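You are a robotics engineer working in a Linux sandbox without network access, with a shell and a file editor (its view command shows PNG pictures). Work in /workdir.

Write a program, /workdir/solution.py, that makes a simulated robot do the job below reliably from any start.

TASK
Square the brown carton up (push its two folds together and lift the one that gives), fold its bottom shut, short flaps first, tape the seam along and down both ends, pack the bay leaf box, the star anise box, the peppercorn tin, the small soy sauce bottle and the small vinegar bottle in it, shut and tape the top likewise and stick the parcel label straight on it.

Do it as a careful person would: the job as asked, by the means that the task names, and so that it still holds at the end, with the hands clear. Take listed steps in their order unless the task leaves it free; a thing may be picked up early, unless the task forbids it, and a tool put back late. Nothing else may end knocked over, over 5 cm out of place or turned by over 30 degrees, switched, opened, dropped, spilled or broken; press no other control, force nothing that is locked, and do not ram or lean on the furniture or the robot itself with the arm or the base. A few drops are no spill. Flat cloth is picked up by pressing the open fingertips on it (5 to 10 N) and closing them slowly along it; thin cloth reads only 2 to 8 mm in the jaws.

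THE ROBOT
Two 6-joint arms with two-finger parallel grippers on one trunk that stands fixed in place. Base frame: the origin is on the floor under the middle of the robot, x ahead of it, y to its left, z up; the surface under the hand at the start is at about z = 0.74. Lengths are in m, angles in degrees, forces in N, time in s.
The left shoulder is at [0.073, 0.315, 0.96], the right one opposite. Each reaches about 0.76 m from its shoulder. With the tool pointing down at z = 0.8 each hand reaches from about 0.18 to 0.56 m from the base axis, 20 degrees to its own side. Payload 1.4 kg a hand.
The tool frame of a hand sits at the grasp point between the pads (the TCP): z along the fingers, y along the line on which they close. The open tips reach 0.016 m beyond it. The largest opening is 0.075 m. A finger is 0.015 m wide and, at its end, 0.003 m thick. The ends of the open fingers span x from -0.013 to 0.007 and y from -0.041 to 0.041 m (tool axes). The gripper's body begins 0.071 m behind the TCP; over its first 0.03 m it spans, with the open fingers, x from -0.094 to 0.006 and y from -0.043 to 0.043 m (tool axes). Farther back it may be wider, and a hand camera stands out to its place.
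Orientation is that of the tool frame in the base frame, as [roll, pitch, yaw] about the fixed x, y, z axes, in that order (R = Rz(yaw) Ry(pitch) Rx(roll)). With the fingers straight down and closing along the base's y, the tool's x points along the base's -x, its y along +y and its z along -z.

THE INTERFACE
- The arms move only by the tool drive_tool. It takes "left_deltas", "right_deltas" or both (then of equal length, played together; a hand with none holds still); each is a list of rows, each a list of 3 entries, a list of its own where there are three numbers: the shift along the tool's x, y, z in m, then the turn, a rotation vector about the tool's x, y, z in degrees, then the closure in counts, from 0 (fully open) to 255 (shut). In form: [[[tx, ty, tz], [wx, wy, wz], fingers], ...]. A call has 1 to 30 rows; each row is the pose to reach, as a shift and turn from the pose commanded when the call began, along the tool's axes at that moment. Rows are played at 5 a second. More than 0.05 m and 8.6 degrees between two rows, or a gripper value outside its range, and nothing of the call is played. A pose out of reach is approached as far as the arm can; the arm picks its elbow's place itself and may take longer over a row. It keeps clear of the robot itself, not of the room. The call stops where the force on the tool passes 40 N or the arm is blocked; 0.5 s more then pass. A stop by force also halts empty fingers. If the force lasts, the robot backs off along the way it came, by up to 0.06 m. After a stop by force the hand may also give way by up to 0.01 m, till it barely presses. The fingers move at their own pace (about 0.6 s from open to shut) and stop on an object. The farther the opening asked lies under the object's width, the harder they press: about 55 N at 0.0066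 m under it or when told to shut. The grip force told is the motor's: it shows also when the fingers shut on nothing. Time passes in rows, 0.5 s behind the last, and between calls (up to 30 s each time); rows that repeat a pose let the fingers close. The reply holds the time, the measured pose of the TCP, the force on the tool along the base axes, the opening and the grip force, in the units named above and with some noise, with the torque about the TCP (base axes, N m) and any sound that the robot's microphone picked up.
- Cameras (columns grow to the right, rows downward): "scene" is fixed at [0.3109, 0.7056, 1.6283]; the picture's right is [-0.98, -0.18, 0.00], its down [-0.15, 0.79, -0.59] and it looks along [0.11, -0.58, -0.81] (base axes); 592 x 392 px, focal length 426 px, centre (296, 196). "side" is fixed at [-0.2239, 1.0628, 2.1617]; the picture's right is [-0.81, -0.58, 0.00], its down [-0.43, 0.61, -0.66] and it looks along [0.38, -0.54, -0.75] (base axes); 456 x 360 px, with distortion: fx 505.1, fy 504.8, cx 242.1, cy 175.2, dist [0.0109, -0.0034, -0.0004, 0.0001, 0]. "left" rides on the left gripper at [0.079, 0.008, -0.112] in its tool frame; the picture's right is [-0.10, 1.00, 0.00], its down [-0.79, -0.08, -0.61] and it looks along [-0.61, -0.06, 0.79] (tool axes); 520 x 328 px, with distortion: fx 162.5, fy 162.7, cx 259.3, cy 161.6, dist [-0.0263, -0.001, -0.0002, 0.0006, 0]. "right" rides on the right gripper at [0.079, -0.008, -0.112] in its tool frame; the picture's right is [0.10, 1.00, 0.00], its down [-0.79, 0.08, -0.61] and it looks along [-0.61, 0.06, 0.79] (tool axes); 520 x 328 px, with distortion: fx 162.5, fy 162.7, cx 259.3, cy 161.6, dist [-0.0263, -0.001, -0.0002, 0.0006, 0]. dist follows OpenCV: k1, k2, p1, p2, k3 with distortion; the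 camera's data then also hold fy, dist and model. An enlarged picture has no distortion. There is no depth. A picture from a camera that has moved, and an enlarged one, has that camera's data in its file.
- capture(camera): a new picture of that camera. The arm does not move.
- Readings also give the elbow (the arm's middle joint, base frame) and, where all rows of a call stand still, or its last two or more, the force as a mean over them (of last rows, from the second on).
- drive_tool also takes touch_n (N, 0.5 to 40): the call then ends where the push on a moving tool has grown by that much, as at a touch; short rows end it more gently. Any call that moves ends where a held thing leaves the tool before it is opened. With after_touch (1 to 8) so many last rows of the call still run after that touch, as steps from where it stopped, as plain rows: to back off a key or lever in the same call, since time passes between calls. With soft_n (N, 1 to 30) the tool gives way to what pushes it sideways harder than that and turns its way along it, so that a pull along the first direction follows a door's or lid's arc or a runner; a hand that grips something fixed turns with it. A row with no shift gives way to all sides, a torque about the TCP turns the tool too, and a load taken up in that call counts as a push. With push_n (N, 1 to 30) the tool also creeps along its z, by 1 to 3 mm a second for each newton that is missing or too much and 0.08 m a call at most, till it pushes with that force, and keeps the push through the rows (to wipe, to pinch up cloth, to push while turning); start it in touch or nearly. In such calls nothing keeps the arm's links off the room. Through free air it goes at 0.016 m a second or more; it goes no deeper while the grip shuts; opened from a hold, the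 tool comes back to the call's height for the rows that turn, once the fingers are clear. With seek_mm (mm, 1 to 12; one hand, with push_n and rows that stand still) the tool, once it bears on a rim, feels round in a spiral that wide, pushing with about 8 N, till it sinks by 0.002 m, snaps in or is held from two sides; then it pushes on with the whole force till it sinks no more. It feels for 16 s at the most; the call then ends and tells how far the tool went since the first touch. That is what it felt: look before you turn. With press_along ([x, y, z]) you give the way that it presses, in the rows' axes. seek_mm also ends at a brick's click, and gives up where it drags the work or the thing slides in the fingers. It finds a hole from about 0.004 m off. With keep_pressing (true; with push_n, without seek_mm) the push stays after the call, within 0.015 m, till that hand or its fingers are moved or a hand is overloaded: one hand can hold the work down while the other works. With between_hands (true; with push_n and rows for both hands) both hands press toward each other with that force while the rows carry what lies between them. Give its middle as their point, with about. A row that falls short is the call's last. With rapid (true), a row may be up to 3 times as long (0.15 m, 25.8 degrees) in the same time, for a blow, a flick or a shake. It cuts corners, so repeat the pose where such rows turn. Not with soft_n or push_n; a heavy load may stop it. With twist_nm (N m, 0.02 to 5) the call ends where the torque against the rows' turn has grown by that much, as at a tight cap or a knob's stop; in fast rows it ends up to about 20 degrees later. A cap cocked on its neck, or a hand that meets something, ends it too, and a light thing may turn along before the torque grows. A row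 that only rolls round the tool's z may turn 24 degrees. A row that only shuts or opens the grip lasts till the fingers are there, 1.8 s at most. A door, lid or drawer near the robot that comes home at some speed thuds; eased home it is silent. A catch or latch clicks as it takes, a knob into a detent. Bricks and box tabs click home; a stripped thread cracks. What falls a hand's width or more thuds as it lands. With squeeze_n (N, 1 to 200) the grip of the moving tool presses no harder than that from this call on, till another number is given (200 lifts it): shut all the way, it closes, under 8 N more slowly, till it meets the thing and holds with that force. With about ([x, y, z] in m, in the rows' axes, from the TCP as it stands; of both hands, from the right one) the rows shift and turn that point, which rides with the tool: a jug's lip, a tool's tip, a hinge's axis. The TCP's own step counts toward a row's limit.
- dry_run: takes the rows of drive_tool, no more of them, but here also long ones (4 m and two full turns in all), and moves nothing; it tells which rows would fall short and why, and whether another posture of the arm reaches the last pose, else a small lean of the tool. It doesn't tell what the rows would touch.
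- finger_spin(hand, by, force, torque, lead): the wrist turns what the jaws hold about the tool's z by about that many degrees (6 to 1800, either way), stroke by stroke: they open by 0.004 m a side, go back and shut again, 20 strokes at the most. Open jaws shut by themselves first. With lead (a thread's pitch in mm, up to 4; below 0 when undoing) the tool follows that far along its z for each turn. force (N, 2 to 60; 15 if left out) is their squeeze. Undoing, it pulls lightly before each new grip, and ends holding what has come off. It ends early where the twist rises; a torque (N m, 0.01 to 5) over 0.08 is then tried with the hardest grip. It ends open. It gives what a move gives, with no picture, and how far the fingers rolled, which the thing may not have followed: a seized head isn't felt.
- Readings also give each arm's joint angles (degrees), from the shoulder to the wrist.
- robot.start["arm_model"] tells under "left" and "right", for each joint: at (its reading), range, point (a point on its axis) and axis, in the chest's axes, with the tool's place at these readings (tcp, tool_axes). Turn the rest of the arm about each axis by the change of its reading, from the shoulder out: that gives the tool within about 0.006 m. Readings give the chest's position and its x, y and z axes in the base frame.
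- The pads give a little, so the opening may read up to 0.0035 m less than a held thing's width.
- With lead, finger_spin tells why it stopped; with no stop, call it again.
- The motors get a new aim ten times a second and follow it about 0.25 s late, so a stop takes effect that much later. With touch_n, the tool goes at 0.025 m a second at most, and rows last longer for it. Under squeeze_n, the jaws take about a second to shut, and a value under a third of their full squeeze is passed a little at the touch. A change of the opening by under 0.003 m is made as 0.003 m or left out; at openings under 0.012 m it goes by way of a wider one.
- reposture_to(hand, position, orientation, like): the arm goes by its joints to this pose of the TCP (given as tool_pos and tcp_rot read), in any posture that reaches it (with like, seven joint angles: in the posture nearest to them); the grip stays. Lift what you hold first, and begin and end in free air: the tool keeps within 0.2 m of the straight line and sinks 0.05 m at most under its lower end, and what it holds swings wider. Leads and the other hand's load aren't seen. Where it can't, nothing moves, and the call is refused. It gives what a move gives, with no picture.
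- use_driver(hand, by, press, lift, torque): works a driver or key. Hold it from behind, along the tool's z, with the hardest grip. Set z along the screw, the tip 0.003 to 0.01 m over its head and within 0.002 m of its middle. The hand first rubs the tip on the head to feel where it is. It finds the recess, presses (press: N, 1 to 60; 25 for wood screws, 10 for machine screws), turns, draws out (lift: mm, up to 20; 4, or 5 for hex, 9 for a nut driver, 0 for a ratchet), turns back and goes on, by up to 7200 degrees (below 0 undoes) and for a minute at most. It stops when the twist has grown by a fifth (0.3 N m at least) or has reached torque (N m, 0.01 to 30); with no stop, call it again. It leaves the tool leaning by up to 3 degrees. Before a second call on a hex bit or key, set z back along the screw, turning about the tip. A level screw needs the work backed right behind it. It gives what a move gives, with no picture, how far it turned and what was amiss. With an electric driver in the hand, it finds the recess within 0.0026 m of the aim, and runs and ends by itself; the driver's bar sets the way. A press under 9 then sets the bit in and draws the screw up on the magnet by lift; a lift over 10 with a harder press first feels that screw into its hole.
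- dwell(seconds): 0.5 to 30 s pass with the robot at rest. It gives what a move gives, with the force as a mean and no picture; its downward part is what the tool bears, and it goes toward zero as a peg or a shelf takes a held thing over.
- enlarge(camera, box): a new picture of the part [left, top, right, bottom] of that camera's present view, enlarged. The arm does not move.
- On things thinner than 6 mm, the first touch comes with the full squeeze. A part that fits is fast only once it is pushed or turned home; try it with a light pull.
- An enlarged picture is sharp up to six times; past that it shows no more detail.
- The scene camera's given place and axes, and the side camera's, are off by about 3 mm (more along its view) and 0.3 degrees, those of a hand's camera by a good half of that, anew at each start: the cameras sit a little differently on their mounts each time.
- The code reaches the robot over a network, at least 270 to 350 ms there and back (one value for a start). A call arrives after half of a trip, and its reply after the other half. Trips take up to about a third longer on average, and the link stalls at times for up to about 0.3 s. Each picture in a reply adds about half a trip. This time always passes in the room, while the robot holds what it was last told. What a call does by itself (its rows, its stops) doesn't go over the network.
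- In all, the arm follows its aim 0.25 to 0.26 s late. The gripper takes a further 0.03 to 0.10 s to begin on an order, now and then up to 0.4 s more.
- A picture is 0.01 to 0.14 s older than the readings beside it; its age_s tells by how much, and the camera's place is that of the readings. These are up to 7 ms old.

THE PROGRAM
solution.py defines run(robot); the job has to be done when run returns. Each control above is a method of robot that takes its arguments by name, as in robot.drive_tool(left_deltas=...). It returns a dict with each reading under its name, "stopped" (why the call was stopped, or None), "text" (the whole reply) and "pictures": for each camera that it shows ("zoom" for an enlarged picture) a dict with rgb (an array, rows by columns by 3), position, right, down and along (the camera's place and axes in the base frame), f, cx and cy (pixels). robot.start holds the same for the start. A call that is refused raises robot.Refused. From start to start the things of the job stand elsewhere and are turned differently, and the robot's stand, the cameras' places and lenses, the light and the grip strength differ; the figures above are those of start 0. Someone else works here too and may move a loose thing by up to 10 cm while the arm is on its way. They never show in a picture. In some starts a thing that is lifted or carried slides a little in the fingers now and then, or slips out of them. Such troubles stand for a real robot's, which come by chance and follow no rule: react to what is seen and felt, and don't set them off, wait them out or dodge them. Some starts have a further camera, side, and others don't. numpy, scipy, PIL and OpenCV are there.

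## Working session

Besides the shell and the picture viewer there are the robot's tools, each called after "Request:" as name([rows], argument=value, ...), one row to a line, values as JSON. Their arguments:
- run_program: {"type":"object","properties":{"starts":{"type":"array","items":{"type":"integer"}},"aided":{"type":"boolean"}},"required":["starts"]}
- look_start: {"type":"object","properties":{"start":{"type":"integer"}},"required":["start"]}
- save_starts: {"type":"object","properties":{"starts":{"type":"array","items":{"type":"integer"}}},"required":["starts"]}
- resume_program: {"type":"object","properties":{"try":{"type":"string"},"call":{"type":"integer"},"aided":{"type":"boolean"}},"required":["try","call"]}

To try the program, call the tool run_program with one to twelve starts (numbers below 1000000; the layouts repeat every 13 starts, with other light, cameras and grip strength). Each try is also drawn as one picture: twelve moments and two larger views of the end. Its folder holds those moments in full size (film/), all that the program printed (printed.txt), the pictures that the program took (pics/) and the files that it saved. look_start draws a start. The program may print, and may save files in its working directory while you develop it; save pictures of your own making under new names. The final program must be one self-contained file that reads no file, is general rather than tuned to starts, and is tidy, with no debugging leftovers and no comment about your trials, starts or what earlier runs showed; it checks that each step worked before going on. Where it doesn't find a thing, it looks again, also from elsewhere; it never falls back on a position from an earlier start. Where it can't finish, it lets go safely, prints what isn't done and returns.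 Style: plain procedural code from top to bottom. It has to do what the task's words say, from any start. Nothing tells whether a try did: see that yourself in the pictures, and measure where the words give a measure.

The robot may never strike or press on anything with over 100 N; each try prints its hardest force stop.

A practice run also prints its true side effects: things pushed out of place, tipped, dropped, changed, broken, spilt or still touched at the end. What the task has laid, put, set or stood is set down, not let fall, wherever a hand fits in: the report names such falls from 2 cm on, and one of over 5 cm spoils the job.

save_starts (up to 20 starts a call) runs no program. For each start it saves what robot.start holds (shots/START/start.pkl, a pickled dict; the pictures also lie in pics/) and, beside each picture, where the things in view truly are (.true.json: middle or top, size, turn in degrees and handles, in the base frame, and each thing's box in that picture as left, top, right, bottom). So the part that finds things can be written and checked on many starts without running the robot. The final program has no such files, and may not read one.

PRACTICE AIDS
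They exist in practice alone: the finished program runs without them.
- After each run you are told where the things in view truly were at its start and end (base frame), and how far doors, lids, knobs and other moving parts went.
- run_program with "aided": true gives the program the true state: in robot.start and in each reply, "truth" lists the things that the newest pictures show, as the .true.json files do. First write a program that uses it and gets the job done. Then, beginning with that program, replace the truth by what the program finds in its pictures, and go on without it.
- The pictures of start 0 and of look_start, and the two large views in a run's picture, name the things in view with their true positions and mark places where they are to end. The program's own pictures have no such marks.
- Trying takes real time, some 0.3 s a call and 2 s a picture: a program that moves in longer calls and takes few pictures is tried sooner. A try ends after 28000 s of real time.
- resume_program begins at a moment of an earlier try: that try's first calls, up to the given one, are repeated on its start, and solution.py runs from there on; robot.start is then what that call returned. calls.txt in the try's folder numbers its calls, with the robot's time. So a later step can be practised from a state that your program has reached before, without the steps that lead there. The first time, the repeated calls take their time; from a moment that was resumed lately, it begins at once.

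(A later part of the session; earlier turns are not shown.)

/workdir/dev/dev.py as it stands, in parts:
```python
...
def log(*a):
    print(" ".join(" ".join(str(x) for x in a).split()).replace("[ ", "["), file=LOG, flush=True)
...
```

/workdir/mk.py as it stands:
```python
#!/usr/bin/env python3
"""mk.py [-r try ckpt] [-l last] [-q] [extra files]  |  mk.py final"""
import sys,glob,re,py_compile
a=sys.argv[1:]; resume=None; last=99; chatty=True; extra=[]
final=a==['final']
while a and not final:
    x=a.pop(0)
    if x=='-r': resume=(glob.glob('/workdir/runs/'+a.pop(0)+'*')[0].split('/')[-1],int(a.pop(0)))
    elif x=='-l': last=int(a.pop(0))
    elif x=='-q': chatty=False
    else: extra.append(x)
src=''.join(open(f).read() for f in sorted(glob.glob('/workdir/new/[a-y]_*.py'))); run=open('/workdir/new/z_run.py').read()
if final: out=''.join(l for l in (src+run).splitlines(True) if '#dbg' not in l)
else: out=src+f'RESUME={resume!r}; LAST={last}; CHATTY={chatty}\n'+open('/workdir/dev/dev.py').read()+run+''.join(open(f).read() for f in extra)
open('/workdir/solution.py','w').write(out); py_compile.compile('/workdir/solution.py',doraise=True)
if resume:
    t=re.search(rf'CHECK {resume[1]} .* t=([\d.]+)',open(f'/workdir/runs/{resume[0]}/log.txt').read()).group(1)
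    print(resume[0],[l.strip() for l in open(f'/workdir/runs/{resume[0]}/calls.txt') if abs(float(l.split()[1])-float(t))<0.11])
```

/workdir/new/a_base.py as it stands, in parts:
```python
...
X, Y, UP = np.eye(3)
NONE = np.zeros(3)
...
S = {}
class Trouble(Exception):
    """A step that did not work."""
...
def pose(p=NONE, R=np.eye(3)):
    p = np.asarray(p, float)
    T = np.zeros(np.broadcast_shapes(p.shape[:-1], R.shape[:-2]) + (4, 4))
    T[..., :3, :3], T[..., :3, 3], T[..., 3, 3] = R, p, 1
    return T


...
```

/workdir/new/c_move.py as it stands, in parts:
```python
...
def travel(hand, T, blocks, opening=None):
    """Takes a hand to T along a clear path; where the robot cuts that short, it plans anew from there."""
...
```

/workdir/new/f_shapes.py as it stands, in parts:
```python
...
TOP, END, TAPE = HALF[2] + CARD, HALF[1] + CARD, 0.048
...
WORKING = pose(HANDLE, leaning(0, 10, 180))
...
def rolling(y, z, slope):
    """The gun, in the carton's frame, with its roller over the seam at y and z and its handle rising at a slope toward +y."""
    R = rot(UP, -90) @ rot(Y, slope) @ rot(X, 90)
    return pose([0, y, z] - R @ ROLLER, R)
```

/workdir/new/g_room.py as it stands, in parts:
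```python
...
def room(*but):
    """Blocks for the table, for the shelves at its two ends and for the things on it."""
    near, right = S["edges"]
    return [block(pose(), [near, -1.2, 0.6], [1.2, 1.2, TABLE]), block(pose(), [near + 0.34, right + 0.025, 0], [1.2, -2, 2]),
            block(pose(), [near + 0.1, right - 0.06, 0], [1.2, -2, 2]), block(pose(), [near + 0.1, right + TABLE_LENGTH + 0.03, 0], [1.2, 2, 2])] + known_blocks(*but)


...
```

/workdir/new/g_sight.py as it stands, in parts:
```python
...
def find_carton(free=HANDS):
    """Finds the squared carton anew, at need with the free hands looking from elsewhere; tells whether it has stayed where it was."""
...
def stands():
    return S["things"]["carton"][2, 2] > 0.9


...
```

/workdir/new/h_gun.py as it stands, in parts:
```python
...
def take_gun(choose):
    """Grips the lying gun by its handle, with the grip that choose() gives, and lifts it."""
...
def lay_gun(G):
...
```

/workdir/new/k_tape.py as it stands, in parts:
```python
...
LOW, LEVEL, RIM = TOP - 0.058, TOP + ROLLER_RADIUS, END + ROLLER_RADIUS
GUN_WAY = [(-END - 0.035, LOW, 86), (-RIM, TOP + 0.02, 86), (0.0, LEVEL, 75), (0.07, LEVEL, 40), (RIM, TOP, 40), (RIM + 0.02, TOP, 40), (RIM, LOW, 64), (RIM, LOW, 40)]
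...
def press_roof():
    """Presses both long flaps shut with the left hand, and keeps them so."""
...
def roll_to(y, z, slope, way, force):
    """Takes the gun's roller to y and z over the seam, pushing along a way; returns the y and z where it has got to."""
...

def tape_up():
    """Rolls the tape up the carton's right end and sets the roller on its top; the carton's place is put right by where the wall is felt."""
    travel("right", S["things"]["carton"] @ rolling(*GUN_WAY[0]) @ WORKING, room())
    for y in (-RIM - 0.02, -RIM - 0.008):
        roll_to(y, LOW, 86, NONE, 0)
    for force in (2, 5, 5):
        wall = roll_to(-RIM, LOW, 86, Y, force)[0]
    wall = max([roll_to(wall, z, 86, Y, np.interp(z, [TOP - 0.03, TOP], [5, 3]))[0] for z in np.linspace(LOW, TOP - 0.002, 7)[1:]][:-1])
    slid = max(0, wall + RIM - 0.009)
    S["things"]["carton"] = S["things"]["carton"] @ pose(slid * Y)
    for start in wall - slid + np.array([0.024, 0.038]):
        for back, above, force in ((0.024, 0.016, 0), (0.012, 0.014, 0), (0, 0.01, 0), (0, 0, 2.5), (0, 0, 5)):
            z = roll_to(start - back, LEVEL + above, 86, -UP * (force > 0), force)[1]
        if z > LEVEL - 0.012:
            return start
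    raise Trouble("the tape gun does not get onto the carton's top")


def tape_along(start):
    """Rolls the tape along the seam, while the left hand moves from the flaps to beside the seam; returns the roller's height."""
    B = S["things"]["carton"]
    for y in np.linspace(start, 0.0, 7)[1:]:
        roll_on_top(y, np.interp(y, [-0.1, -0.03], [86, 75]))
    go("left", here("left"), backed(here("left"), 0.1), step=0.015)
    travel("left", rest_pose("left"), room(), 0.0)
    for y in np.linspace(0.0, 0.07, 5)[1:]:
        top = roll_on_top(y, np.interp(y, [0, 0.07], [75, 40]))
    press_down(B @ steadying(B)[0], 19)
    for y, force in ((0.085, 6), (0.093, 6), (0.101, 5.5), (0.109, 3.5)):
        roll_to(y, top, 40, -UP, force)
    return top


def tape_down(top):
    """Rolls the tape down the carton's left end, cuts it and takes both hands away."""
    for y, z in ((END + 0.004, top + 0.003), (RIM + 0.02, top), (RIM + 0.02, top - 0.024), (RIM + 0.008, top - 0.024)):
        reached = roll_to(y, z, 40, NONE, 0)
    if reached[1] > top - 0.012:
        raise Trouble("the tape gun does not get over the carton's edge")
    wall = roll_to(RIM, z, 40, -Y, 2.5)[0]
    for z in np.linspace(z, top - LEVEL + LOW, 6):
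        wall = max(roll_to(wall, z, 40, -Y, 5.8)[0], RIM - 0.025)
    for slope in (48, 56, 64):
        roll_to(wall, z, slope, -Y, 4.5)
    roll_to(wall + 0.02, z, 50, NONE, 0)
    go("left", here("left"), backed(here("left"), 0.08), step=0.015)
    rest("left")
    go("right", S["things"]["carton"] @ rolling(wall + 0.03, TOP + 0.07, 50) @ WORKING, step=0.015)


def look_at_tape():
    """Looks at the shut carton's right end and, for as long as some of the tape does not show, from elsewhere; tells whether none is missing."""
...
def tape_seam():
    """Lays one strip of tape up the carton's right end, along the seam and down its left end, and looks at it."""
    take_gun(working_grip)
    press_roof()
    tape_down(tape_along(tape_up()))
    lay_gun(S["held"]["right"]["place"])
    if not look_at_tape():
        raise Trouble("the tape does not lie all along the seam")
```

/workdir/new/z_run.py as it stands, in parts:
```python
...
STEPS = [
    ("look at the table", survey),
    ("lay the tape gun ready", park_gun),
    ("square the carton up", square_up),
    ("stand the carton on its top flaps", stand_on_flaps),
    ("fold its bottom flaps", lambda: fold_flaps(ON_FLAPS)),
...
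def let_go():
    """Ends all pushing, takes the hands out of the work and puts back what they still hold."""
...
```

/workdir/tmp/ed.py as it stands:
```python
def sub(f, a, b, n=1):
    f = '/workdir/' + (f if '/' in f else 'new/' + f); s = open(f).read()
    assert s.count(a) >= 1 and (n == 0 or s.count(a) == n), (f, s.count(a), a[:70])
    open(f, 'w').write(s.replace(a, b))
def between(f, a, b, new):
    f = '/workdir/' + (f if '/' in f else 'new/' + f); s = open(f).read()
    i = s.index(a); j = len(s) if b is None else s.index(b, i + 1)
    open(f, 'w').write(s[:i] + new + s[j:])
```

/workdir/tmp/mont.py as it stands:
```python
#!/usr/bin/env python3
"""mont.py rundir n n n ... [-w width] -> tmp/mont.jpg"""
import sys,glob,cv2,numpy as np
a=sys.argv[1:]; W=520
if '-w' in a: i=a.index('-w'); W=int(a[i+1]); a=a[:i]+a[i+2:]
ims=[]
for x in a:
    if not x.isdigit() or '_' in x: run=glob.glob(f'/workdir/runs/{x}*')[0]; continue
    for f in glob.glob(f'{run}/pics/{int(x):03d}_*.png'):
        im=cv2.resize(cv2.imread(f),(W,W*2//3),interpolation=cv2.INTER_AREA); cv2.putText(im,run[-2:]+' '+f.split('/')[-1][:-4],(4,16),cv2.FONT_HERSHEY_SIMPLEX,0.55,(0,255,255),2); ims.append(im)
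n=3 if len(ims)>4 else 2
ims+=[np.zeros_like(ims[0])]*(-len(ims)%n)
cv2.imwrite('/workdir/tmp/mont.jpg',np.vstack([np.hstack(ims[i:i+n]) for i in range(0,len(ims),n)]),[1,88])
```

View /workdir/tmp/mont.jpg

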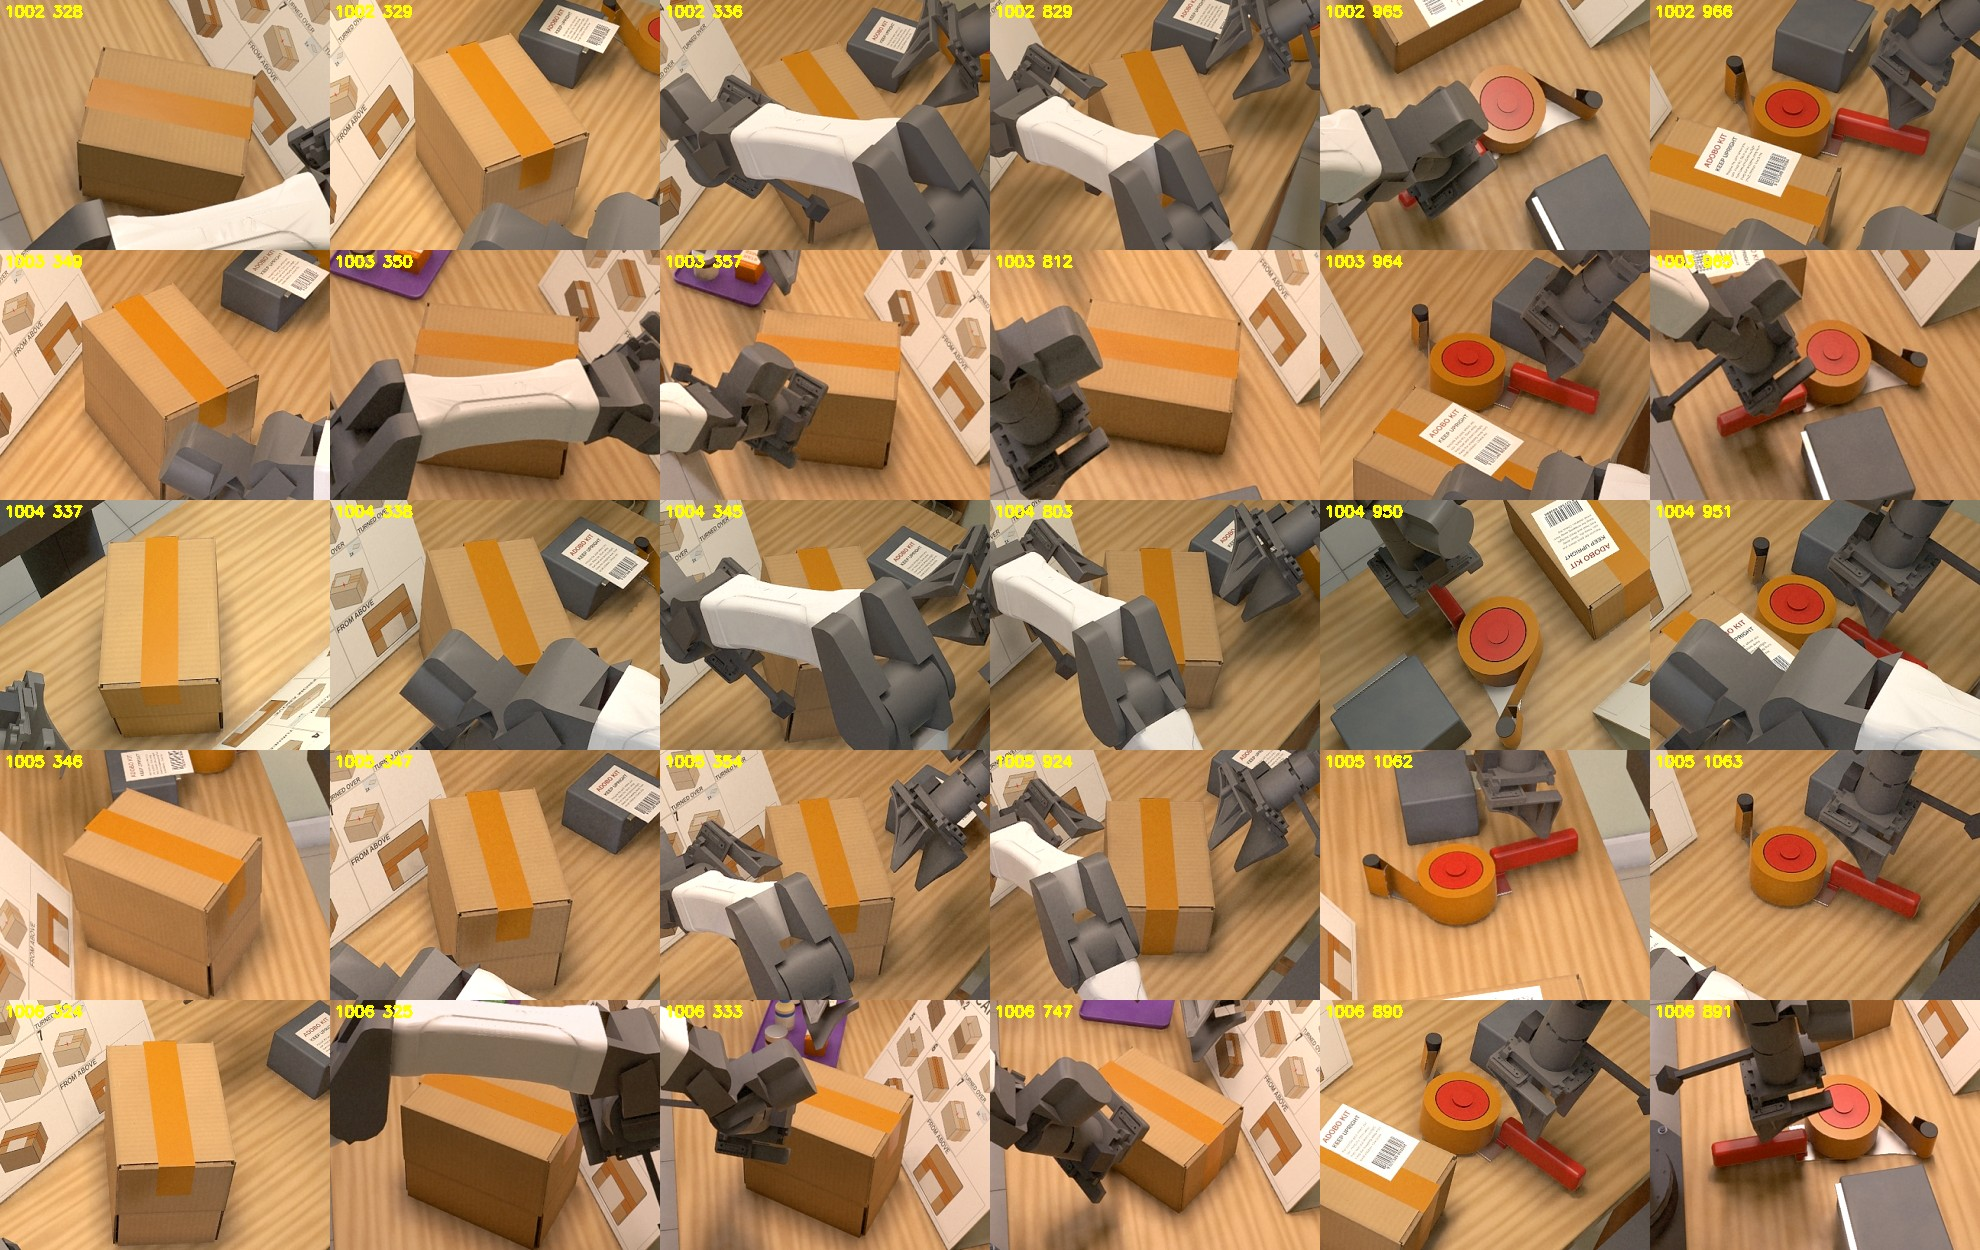

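View /workdir/tmp/mont2.jpg

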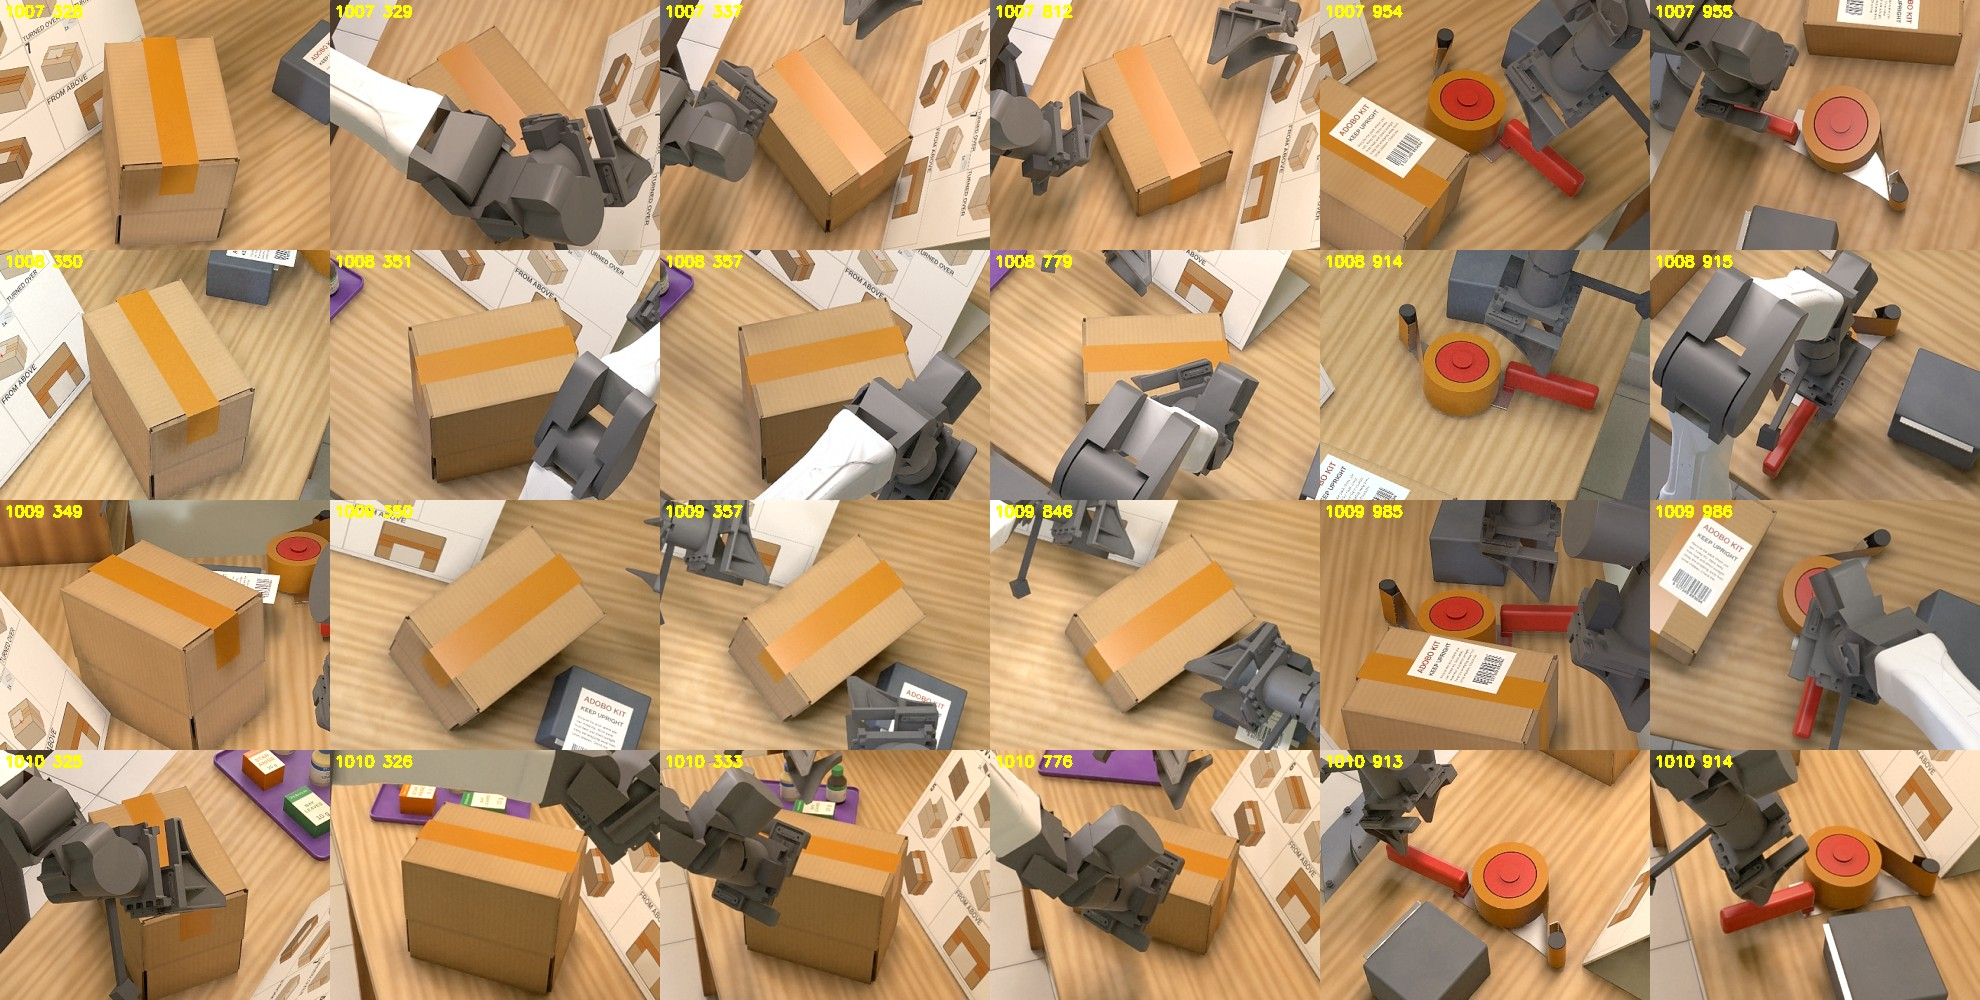

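```bash
cd /workdir; for s in 1002 1009; do grep -n "dwell" runs/110_start$s/calls.txt | tr '\n' ';'; echo; done; cat new/m_pack.py
```

```text
89:89 228.0 s dwell;90:90 258.8 s dwell;91:91 289.6 s dwell;92:92 320.4 s dwell;152:152 445.2 s dwell;180:180 507.1 s dwell;194:194 544.0 s dwell;384:384 891.1 s dwell;634:634 1296.3 s dwell;659:659 1352.7 s dwell;673:673 1391.0 s dwell;
108:108 260.0 s dwell;109:109 290.9 s dwell;110:110 321.7 s dwell;111:111 352.6 s dwell;178:178 488.1 s dwell;203:203 546.6 s dwell;217:217 585.6 s dwell;542:542 1173.2 s dwell;650:650 1369.4 s dwell;675:675 1427.6 s dwell;689:689 1466.1 s dwell;
# ---------------------------------------------------------------- packing

PAD, FLOOR = np.array([-0.004, 0.0, 0.006]), CARD - HALF[2]
HOLDS = {"bay leaf box": (0.022, 14), "star anise box": (0.029, 14), "peppercorn tin": (0.044, 20), "small soy sauce bottle": (0.078, 25), "small vinegar bottle": (0.078, 25)}


def good_grip(name, lean, along=0.0, tilt=0.0, lower=0.0):
    """The tool's pose in the frame of one of the goods, closing across it and leaning toward its -y."""
    return tip_at([0, along, HOLDS[name][0] - lower - GOODS[name]["size"][2] / 2], rot(Y, tilt) @ leaning(-90, lean), PAD)


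def girth(name, grip):
    """How wide one of the goods is where a grip takes it; a bottle's cap is narrower than its body."""
    return 0.025 if apply(grip, PAD)[2] > 0.025 else GOODS[name]["size"][0]


def slots():
    """For each of the goods its pose in the carton as it is let go, and the grip that gets it there.

    All keep out of the left end, which the short flap there swings through."""
    def by_reach(*names):
        return sorted(names, key=lambda name: np.linalg.norm((S["things"][name][:3, 3] - ARM["left"]["point"][0])[:2]) if name in S["things"] else 0)

    (lower, upper), (near, far), places = by_reach(*list(GOODS)[:2]), by_reach(*list(GOODS)[3:]), {}
    for name, x, y, z, tilt, lean in (("peppercorn tin", -0.04, -0.072, 0, 17, 43), (near, 0.025, 0.016, -CARD, -4, -7), (lower, 0.031, None, 0, -14, 40),
                                      (far, -0.03, 0.008, -CARD, 6, -4), (upper, 0.029, None, GOODS[lower]["size"][2], -12, 40)):
        size = GOODS[name]["size"]
        middle = y or max(-0.067, size[1] / 2 + 0.009 - HALF[1])
        P = pose([x, middle, FLOOR + z + size[0] / 2 * sin(abs(tilt))], rot(Y, tilt)) @ pose(size[2] / 2 * UP)
        places[name] = P, good_grip(name, lean, 0 if y else -0.067 - middle)
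    return places


def entry(P, grip):
    """Poses of the tool from over the flaps down to a slot.

    A steep hand leans more while it is high up, where the wrist would be at its end, and keeps its bottle off the boxes till it is nearly down."""
    T, rise = P @ grip, ON_FLAPS + 0.025 - P[2, 3] + np.linalg.norm(grip[:3, 3]) / 2 + 0.02
    more = max(0, 24 + math.degrees(math.asin(grip[1, 2])))
    return [tip_at(apply(T, PAD) + [0, 0.01 * (more > 0 and height > 0.02), height], rot(X, -more * ramp(height, 0.07, rise)) @ T[:3, :3], PAD)
            for height in (rise, 0.75 * rise, 0.5 * rise, 0.25 * rise, 0.012, 0.003, 0)]


def good_balls(name):
    x, y, z = GOODS[name]["size"] / 2
    return np.array([[0, b * (y - x), c * max(z - x, 0), 1.15 * x] for b in (-1, 1) for c in (-1, 1)])


def ways_to_take(name, grips):
    """The frames that one of the goods can be given where it stands, each with each of the grips, and the room that the hand has for them."""
    T = S["things"][name]
    frames = np.repeat(T @ pose(NONE, rot(UP, np.arange(0.0, 360, 10 if GOODS[name]["round"] else 180))), len(grips), 0)
    grips = np.tile(grips, (len(frames) // len(grips), 1, 1))
    blocks = room(name, "tray")
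    score = np.min([ease("left", moved(frames @ grips, above * UP), blocks, (), girth(name, grips[0]) + 0.02) for above in (0, 0.04, 0.09)], 0)
    return frames, grips, np.minimum(score, 20 * (0.38 - np.abs((frames @ grips)[:, 2, 1])))


def any_grips(name):
    """Grips for moving one of the goods, and their flaws.

    A bottle is taken by its body where there is room; what has toppled is taken at a slant, or else from above."""
    shifts = [0] if GOODS[name]["round"] else (-0.012, 0, 0.012)
    standing = [(range(-10, 56, 5), lower) for lower in (0.04 * ("bottle" in name), 0)]
    toppled = [(leans, HOLDS[name][0] - 0.031) for leans in ((-45, -40, 40, 45, 50), (-105, -90, -75, 75, 90, 105))]
    for leans, lower in standing if S["things"][name][2, 2] > 0.9 else toppled:
        grips = np.array([good_grip(name, lean, along, tilt, lower) for lean in leans for along in shifts for tilt in (0, -14, 14)])
        if ways_to_take(name, grips)[2].max() > 0.4:
            break
    return grips, 1.2 * np.abs(grips[:, 2, 1])


def take_good(name, grips, flaws):
    """Grips one of the goods with the best of some grips and lifts it; tells whether it was still in its place for that."""
    frames, grips, score = ways_to_take(name, grips)
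    k = (np.minimum(score, 0.75) + 0.1 * score - np.resize(flaws, len(score))).argmax()
    log("  take", name, "score", score[k].round(2), "tool", (frames[k] @ grips[k])[:3, 2])  #dbg
    if score[k] < -0.3:
        raise Trouble(f"the {name} is out of reach")
    grip, spin, wide, higher = grips[k], inv(S["things"][name]) @ frames[k], girth(name, grips[k]), 0.0
    travel("left", moved(frames[k] @ grip, 0.085 * UP), room(), WIDE)
    for _ in range(4):
        if not look_again(name, ["left"]):
            return False
        T = S["things"][name] @ spin @ pose(higher * UP) @ grip
        S["opening"]["left"] = min(wide + 0.024, WIDE)
        go("left", moved(T, 0.035 * UP), step=0.015)
        settle("left", moved(T, 0.035 * UP))
        go("left", moved(told("left"), -0.035 * UP), step=0.01)
        settle("left", T, 3)
        jaws("left", 0.0, squeeze_n=HOLDS[name][1])
        log("  took", width("left"), mm(tip_of("left") - apply(T, TIP)))  #dbg
        if -0.008 < width("left") - wide < (0.0035 if wide < 0.03 else 0.008):
            S["things"][name] = S["things"][name] @ spin
            hold("left", name, grip, good_balls(name))
            go("left", moved(T, 0.01 * UP), moved(T, 0.1 * UP), step=0.02)
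            return True
        higher += 0.004 * np.sign(width("left") - wide)
        jaws("left", min(wide + 0.024, WIDE))
        go("left", moved(T, 0.085 * UP), step=0.02)
    raise Trouble(f"the {name} could not be gripped")


def put_good(way):
    """Takes what the left hand holds down a way of tool poses, lets it go and comes back."""
    name = S["held"]["left"]["name"]
    for T in way[:1] + way[:-1]:
        miss = servo({"left": effort(T)}, 0.015)["left"]
        if np.abs(miss).max() > 0.005: log("  down", mm(T[2, 3] - way[-1][2, 3]), mm(miss), width("left"))  #dbg
    miss = servo({"left": effort(way[-1], -1.5 * UP, free=UP)})["left"]
    log("  put", mm(miss), width("left"))  #dbg
    if miss[2] > 0.016:
        raise Trouble(f"the {name} does not go down to its place")
    jaws("left", width("left") + 0.01)
    empty("left")
    for T in way[-3::-1]:
        servo({"left": effort(T)}, 0.02)


def stand_good(P):
    """Stands what the left hand holds at P, on the table or the tray."""
    name, grip = S["held"]["left"]["name"], S["held"]["left"]["grip"]
    way = [moved(P @ grip, height * UP) for height in (0.09, 0.04, 0.012, 0.003, 0)]
    travel("left", way[0], room())
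    put_good(way)
    S["things"][name] = pose(P[:3, 3]) if GOODS[name]["round"] and P[2, 2] > 0.9 else P


def staging_place(name, next_grip):
    """A free place on the table, if possible well off its edge, where the left hand can put down what it holds and take it with the next grip.

    What has toppled and is held from above stays lying, turned so that it can be taken at a slant."""
    size, held, blocks = GOODS[name]["size"], S["held"]["left"], room()
    lying = abs(held["grip"][2, 2]) < 0.4
    P = flat_poses(lattice((S["edges"][0] + 0.06, -0.1), (0.58, S["edges"][1] + TABLE_LENGTH - 0.07), 0.025, np.arange(0, 360, 15)), TABLE + size[0 if lying else 2] / 2).reshape(-1, 24, 4, 4)
    clear = (gaps(P[:, 0, :3, 3], blocks[1:]) - size.max() / 2) / 0.03
    P, clear = P[clear > 0.3] @ pose(NONE, held["place"][:3, :3] if lying else np.eye(3)), clear[clear > 0.3, None]

    def room_with(grip):
        return np.min([ease("left", moved(P @ grip, above * UP).reshape(-1, 4, 4), blocks, (), WIDE) for above in (0, 0.1)], 0).reshape(-1, 24)

    if lying:
        then = np.max([room_with(placed(0, 0, 0, spin) @ good_grip(name, lean)) for spin in (0, 180) for lean in (-45, 45)], 0)
    else:
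        then = room_with(next_grip).max(1, keepdims=True) if GOODS[name]["round"] else room_with(next_grip)
    score = np.minimum(np.minimum(room_with(held["grip"]), clear), np.maximum(then, 0.15))
    log("  staging room", score.max().round(2))  #dbg
    return P.reshape(-1, 4, 4)[(score + np.minimum(P[..., 0, 3] - S["edges"][0], 0.2)).argmax()]


def pack_good(name, P, grip):
    """Takes one of the goods to its slot, at need by way of a free place; leaves it if it is not where it was last seen."""
    if ways_to_take(name, grip[None])[2].max() < 0.45:
        if not take_good(name, *any_grips(name)):
            return
        stand_good(staging_place(name, grip))
        log("  staging", mm(S["things"][name][:2, 3]))  #dbg
    if ways_to_take(name, grip[None])[2].max() < 0.1 or not take_good(name, grip[None], [0]):
        return
    for _ in range(4):
        travel("left", S["things"]["carton"] @ entry(P, grip)[0], room())
        if find_carton(["left"]):
            break
    put_good([S["things"]["carton"] @ T for T in entry(P, grip)])
    shot(name, "left"); log("  in", name, mm(apply(inv(true_carton()), D["recent"][name]["centre"] + D["shift"]) - P[:3, 3]) if name in D["recent"] else "", truth_line())  #dbg


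def next_good(places):
    """Of the goods still to be packed, the one that is freest to take; the upper box waits for the lower."""
    lowest_box = min(GOODS, key=lambda name: places[name][0][2, 3] if name in places and not GOODS[name]["round"] else 9)
    ready = [name for name in places if GOODS[name]["round"] or name == lowest_box]
    scores = [max(min(ways_to_take(name, places[name][1][None])[2].max(), 0.7), min(ways_to_take(name, any_grips(name)[0])[2].max(), 0.7) - 0.25) for name in ready]
    return ready[np.argmax(scores)]


def find_lost(name):
    """Looks from two sides for one of the goods that may have fallen over."""
    place = S["things"][name][:3, 3]
    pictures = glance(place, 0.3, ["left"])
    look_out(["left"], place)
    T, clear = search(name, pictures + [look("left")], place, 0.2, 0.012, any_way=True)
    if not clear:
        raise Trouble(f"the {name} is not to be seen")
    S["things"][name] = T


def pack():
    rest("right")
    if S.get("last good") in S["things"]:
        find_lost(S["last good"])
    for _ in range(16):
        places = {name: place for name, place in S["slots"].items() if name in S["things"]}
        if not places:
            return rest("left")
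        name = S["last good"] = next_good(places)
        pack_good(name, *places[name])
    raise Trouble("the goods are not where they seem to be")


def packing_place():
    """Where the open carton can be packed without being in the way of the goods, and both its short flaps can be gripped."""
    places, blocks = S.setdefault("slots", slots()), room("carton", *GOODS)
    takes = [frames @ grips for name in places if name in S["things"] for frames, grips, _ in [ways_to_take(name, np.array([good_grip(name, lean) for lean in (10, 25, 40)]))]]

    def further(B):
        return min([ease("left", T, blocks + [block(B, [-ON_SIDE, -END, -0.1], [ON_SIDE, END, ON_FLAPS])], (), WIDE, spare=0.03).max() for T in takes] + [between_arms(B)])

    needs = [("left", entry(P, grip)[k], girth(name, grip) + 0.01, None) for name, (P, grip) in places.items() for k in (-1, 2, 0)]
    return best_place(needs + SLIDING_NEEDS, ON_BOTTOM, np.arange(10, 81, 10), further)[0]
```

```bash
cd /workdir; sed -n 352,396p runs/110_start1002/calls.txt | awk '{printf "%s:%s:%s ", $1,$2,substr($4,1,3)}'; echo; ls runs/110_start1002/pics | grep png | sort -n | awk -F_ '$1>355 && $1<440' | tr '\n' ' '; ls runs/110_start1002/film
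```

```text
352:840.0:enl 353:840.5:enl 354:841.0:cap 355:841.5:cap 356:845.7:dri 357:846.7:dri 358:847.7:dri 359:848.7:dri 360:849.7:dri 361:850.8:dri 362:854.3:dri 363:855.9:dri 364:857.5:dri 365:858.9:dri 366:860.4:dri 367:861.9:dri 368:863.3:dri 369:864.7:dri 370:865.7:dri 371:867.1:dri 372:869.0:dri 373:873.0:dri 374:878.7:dri 375:879.0:enl 376:879.5:enl 377:880.0:cap 378:882.4:dri 379:883.5:dri 380:885.2:dri 381:886.4:dri 382:887.6:dri 383:889.3:dri 384:891.1:dwe 385:892.1:dri 386:893.4:dri 387:895.8:dri 388:896.8:rep 389:900.6:dri 390:901.6:dri 391:903.0:dri 392:903.3:enl 393:903.8:enl 394:904.2:cap 395:904.7:cap 396:906.7:enl 
365_zoom.png 366_zoom.png 367_left.png 368_right.png 373_zoom.png 374_zoom.png 375_left.png 376_right.png 384_zoom.png 385_zoom.png 386_left.png 387_right.png 392_zoom.png 393_zoom.png 394_left.png 395_right.png 415_zoom.png 416_zoom.png 417_left.png 433_zoom.png 434_zoom.png 435_left.png 436_right.png 437_zoom.png 438_zoom.png 439_left.png 00_0s.png
01_43s.png
02_128s.png
03_164s.png
04_290s.png
05_425s.png
06_605s.png
07_836s.png
08_1145s.png
09_1338s.png
10_1571s.png
11_1813s.png
```

```bash
cd /workdir; python3 tmp/mont.py 110_start1002 392 415 416 417 433 434 -w 480; sed -n '/^def turn_over/,$p' new/l_turn.py; grep -n "def shift_to\|def slide_to\|^def " new/l_turn.py
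```

```text
def turn_over():
    W, there = landings(ON_BOTTOM, END_GRIPS)
    if S["upper"] == SHUT:
        lay_on_end(W, there)
    if not stands():
        stand_from_end(W, there)
    slide_to(packing_place())
    let_flaps_go(HANDS, 0.03)


9:def nips(hand):
23:def swing(B, then):
31:def upturned(B):
35:def tumble(B, W, n):
45:def end_grip(B, W, there):
51:def nip_options(F):
61:def nip_scores(options, way):
67:def carry(spot, goal, way_of):
97:def end_place(B, options, W, there):
112:def lay_on_end(W, there):
122:def stand_from_end(W, there):
139:def turn_over():
```

View /workdir/tmp/mont.jpg

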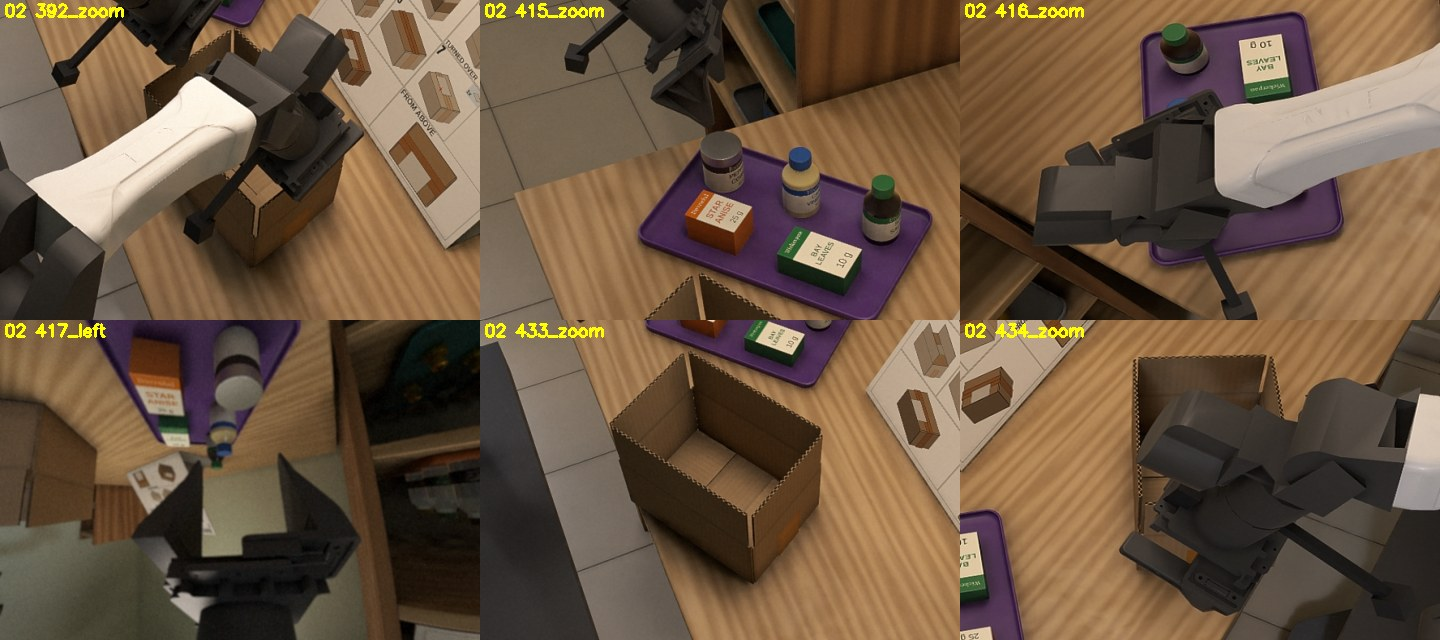

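```bash
cd /workdir; ls runs/110_start1005/pics | grep png | sort -n | awk -F_ '$1>790 && $1<830' | tr '\n' ' '; python3 tmp/mont.py 110_start1005 $(ls runs/110_start1005/pics | grep png | sort -n | awk -F_ '$1>797 && $1<812 {print $1}' | head -6) -w 480; python3 - <<'E'
import cv2,numpy as np
im=cv2.imread('/workdir/tmp/mont.jpg').astype(np.float32)/255
cv2.imwrite('/workdir/tmp/mont.jpg',(im**0.65*255).astype(np.uint8))
E
```

```text
794_zoom.png 795_zoom.png 796_left.png 799_zoom.png 800_zoom.png 801_left.png 802_right.png 805_zoom.png 806_zoom.png 807_left.png 808_right.png 812_zoom.png 813_zoom.png 814_left.png 815_right.png 822_zoom.png 823_zoom.png 824_left.png 825_right.png 828_zoom.png 829_zoom.png 
```

View /workdir/tmp/mont.jpg

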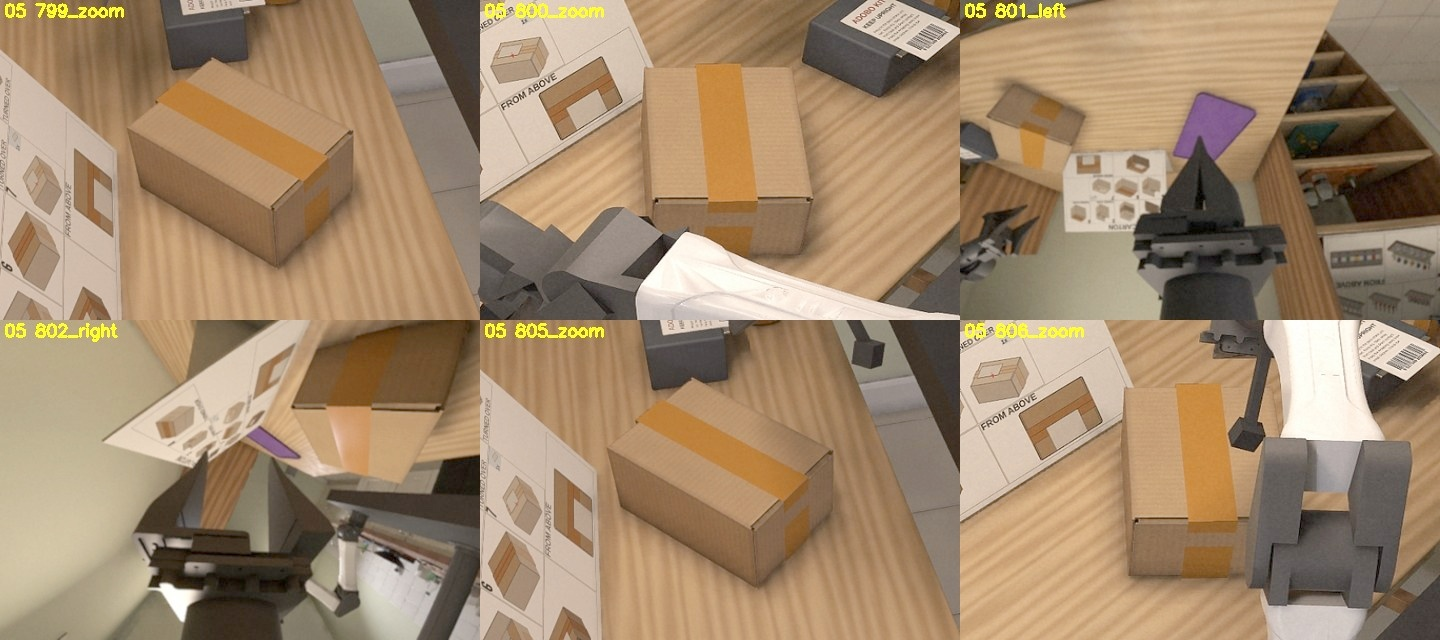

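```bash
cd /workdir; cp -r new new_bak110; cat > tmp/e111.py <<'E'
from ed import sub
f='/workdir/new/k_tape.py'
s=open(f).read()
a=s.index('def tape_up():'); b=s.index('def tape_along(start):')
s=s[:a]+'''def set_on_top(y):
    """Lifts the roller over the carton's right edge and sets it down at y, or else a little farther in; returns that y and its height."""
    for start in (y, y + 0.014):
        for back, above, force in ((0.024, 0.016, 0), (0.012, 0.014, 0), (0, 0.01, 0), (0, 0, 2.5), (0, 0, 5)):
            z = roll_to(start - back, LEVEL + above, 86, -UP * (force > 0), force)[1]
        if z > LEVEL - 0.012:
            return start, z
    raise Trouble("the tape gun does not get onto the carton's top")


def tape_up(harder):
    """Rolls the tape up the carton's right end and onto its top; returns where the roller stands.

    The carton's place is put right by where the wall is felt. As it may only have swayed, the roller also goes back toward the edge."""
    travel("right", S["things"]["carton"] @ rolling(*GUN_WAY[0]) @ WORKING, room())
    for y in (-RIM - 0.02, -RIM - 0.008):
        roll_to(y, LOW, 86, NONE, 0)
    touch, _, wall = [roll_to(-RIM, LOW, 86, Y, force)[0] for force in (2, 5, 5)]
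    heights = np.linspace(LOW, TOP - 0.002, 7)[1:]
    wall = max([roll_to(wall, z, 86, Y, harder + np.interp(z, [TOP - 0.02, TOP], [5, 3.6]))[0] for z in heights][:-1])
    slid, back = max(0, wall + RIM - 0.009), np.clip(wall - touch, 0.003, 0.01) + 0.008 * harder
    S["things"]["carton"] = S["things"]["carton"] @ pose(slid * Y)
    start, top = set_on_top(wall - slid + 0.024)
    for y in np.linspace(start, start - back, 4)[1:]:
        if roll_to(y, LEVEL, 86, -UP, 5 + harder)[1] < top - 0.005:
            return set_on_top(start)[0]
    return y


'''+s[b:]
open(f,'w').write(s)
sub(f,'def tape_down(top):','def tape_down(top, harder):')
sub(f,'roll_to(wall, z, 40, -Y, 5.8)','roll_to(wall, z, 40, -Y, 5.8 + harder)')
sub(f,'''    """Lays one strip of tape up the carton's right end, along the seam and down its left end, and looks at it."""
    take_gun(working_grip)
    press_roof()
    tape_down(tape_along(tape_up()))
    lay_gun(S["held"]["right"]["place"])
    if not look_at_tape():
        raise Trouble("the tape does not lie all along the seam")
''','''    """Lays one strip of tape up the carton's right end, along the seam and down its left end; after a gap, the next pass presses harder."""
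    harder = S.get("harder", 0.0)
    take_gun(working_grip)
    press_roof()
    tape_down(tape_along(tape_up(harder)), harder)
    lay_gun(S["held"]["right"]["place"])
    S["harder"] = 0.0 if look_at_tape() else harder + 0.7
    if S["harder"]:
        raise Trouble("the tape does not lie all along the seam")
''')
E
cd tmp && python3 e111.py && cd .. && cat > x/twice.py <<'E'

_tape_seam = tape_seam
def twice():
    try: _tape_seam()
    except Trouble as t: log("FIRST FAILED", t); let_go()
    log("SECOND"); S["harder"] = 1.4; find_carton(); _tape_seam()
STEPS[5] = ("tape its bottom", twice)
E
./mk.py -l 5 x/twice.py
```

```text
Traceback (most recent call last):
  File "/workdir/tmp/e111.py", line 36, in <module>
    sub(f,'def tape_down(top):','def tape_down(top, harder):')
    ~~~^^^^^^^^^^^^^^^^^^^^^^^^^^^^^^^^^^^^^^^^^^^^^^^^^^^^^^^
  File "/workdir/tmp/ed.py", line 2, in sub
    f = '/workdir/' + (f if '/' in f else 'new/' + f); s = open(f).read()
                                                           ~~~~^^^
FileNotFoundError: [Errno 2] No such file or directory: '/workdir//workdir/new/k_tape.py'
bash: ./mk.py: No such file or directory
```

```bash
cd /workdir; cp new_bak110/k_tape.py new/k_tape.py; sed -i "s/^sub(f,/sub('k_tape.py',/" tmp/e111.py; (cd tmp && python3 e111.py); cat > x/twice.py <<'E'

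_tape_seam = tape_seam
def twice():
    try: _tape_seam()
    except Trouble as t: log("FIRST FAILED", t); let_go()
    log("SECOND"); S["harder"] = 1.4; find_carton(); _tape_seam()
STEPS[5] = ("tape its bottom", twice)
E
./mk.py -l 5 x/twice.py; diff new/k_tape.py new_bak110/k_tape.py | grep -c '^[<>]'
```

```text
47
```

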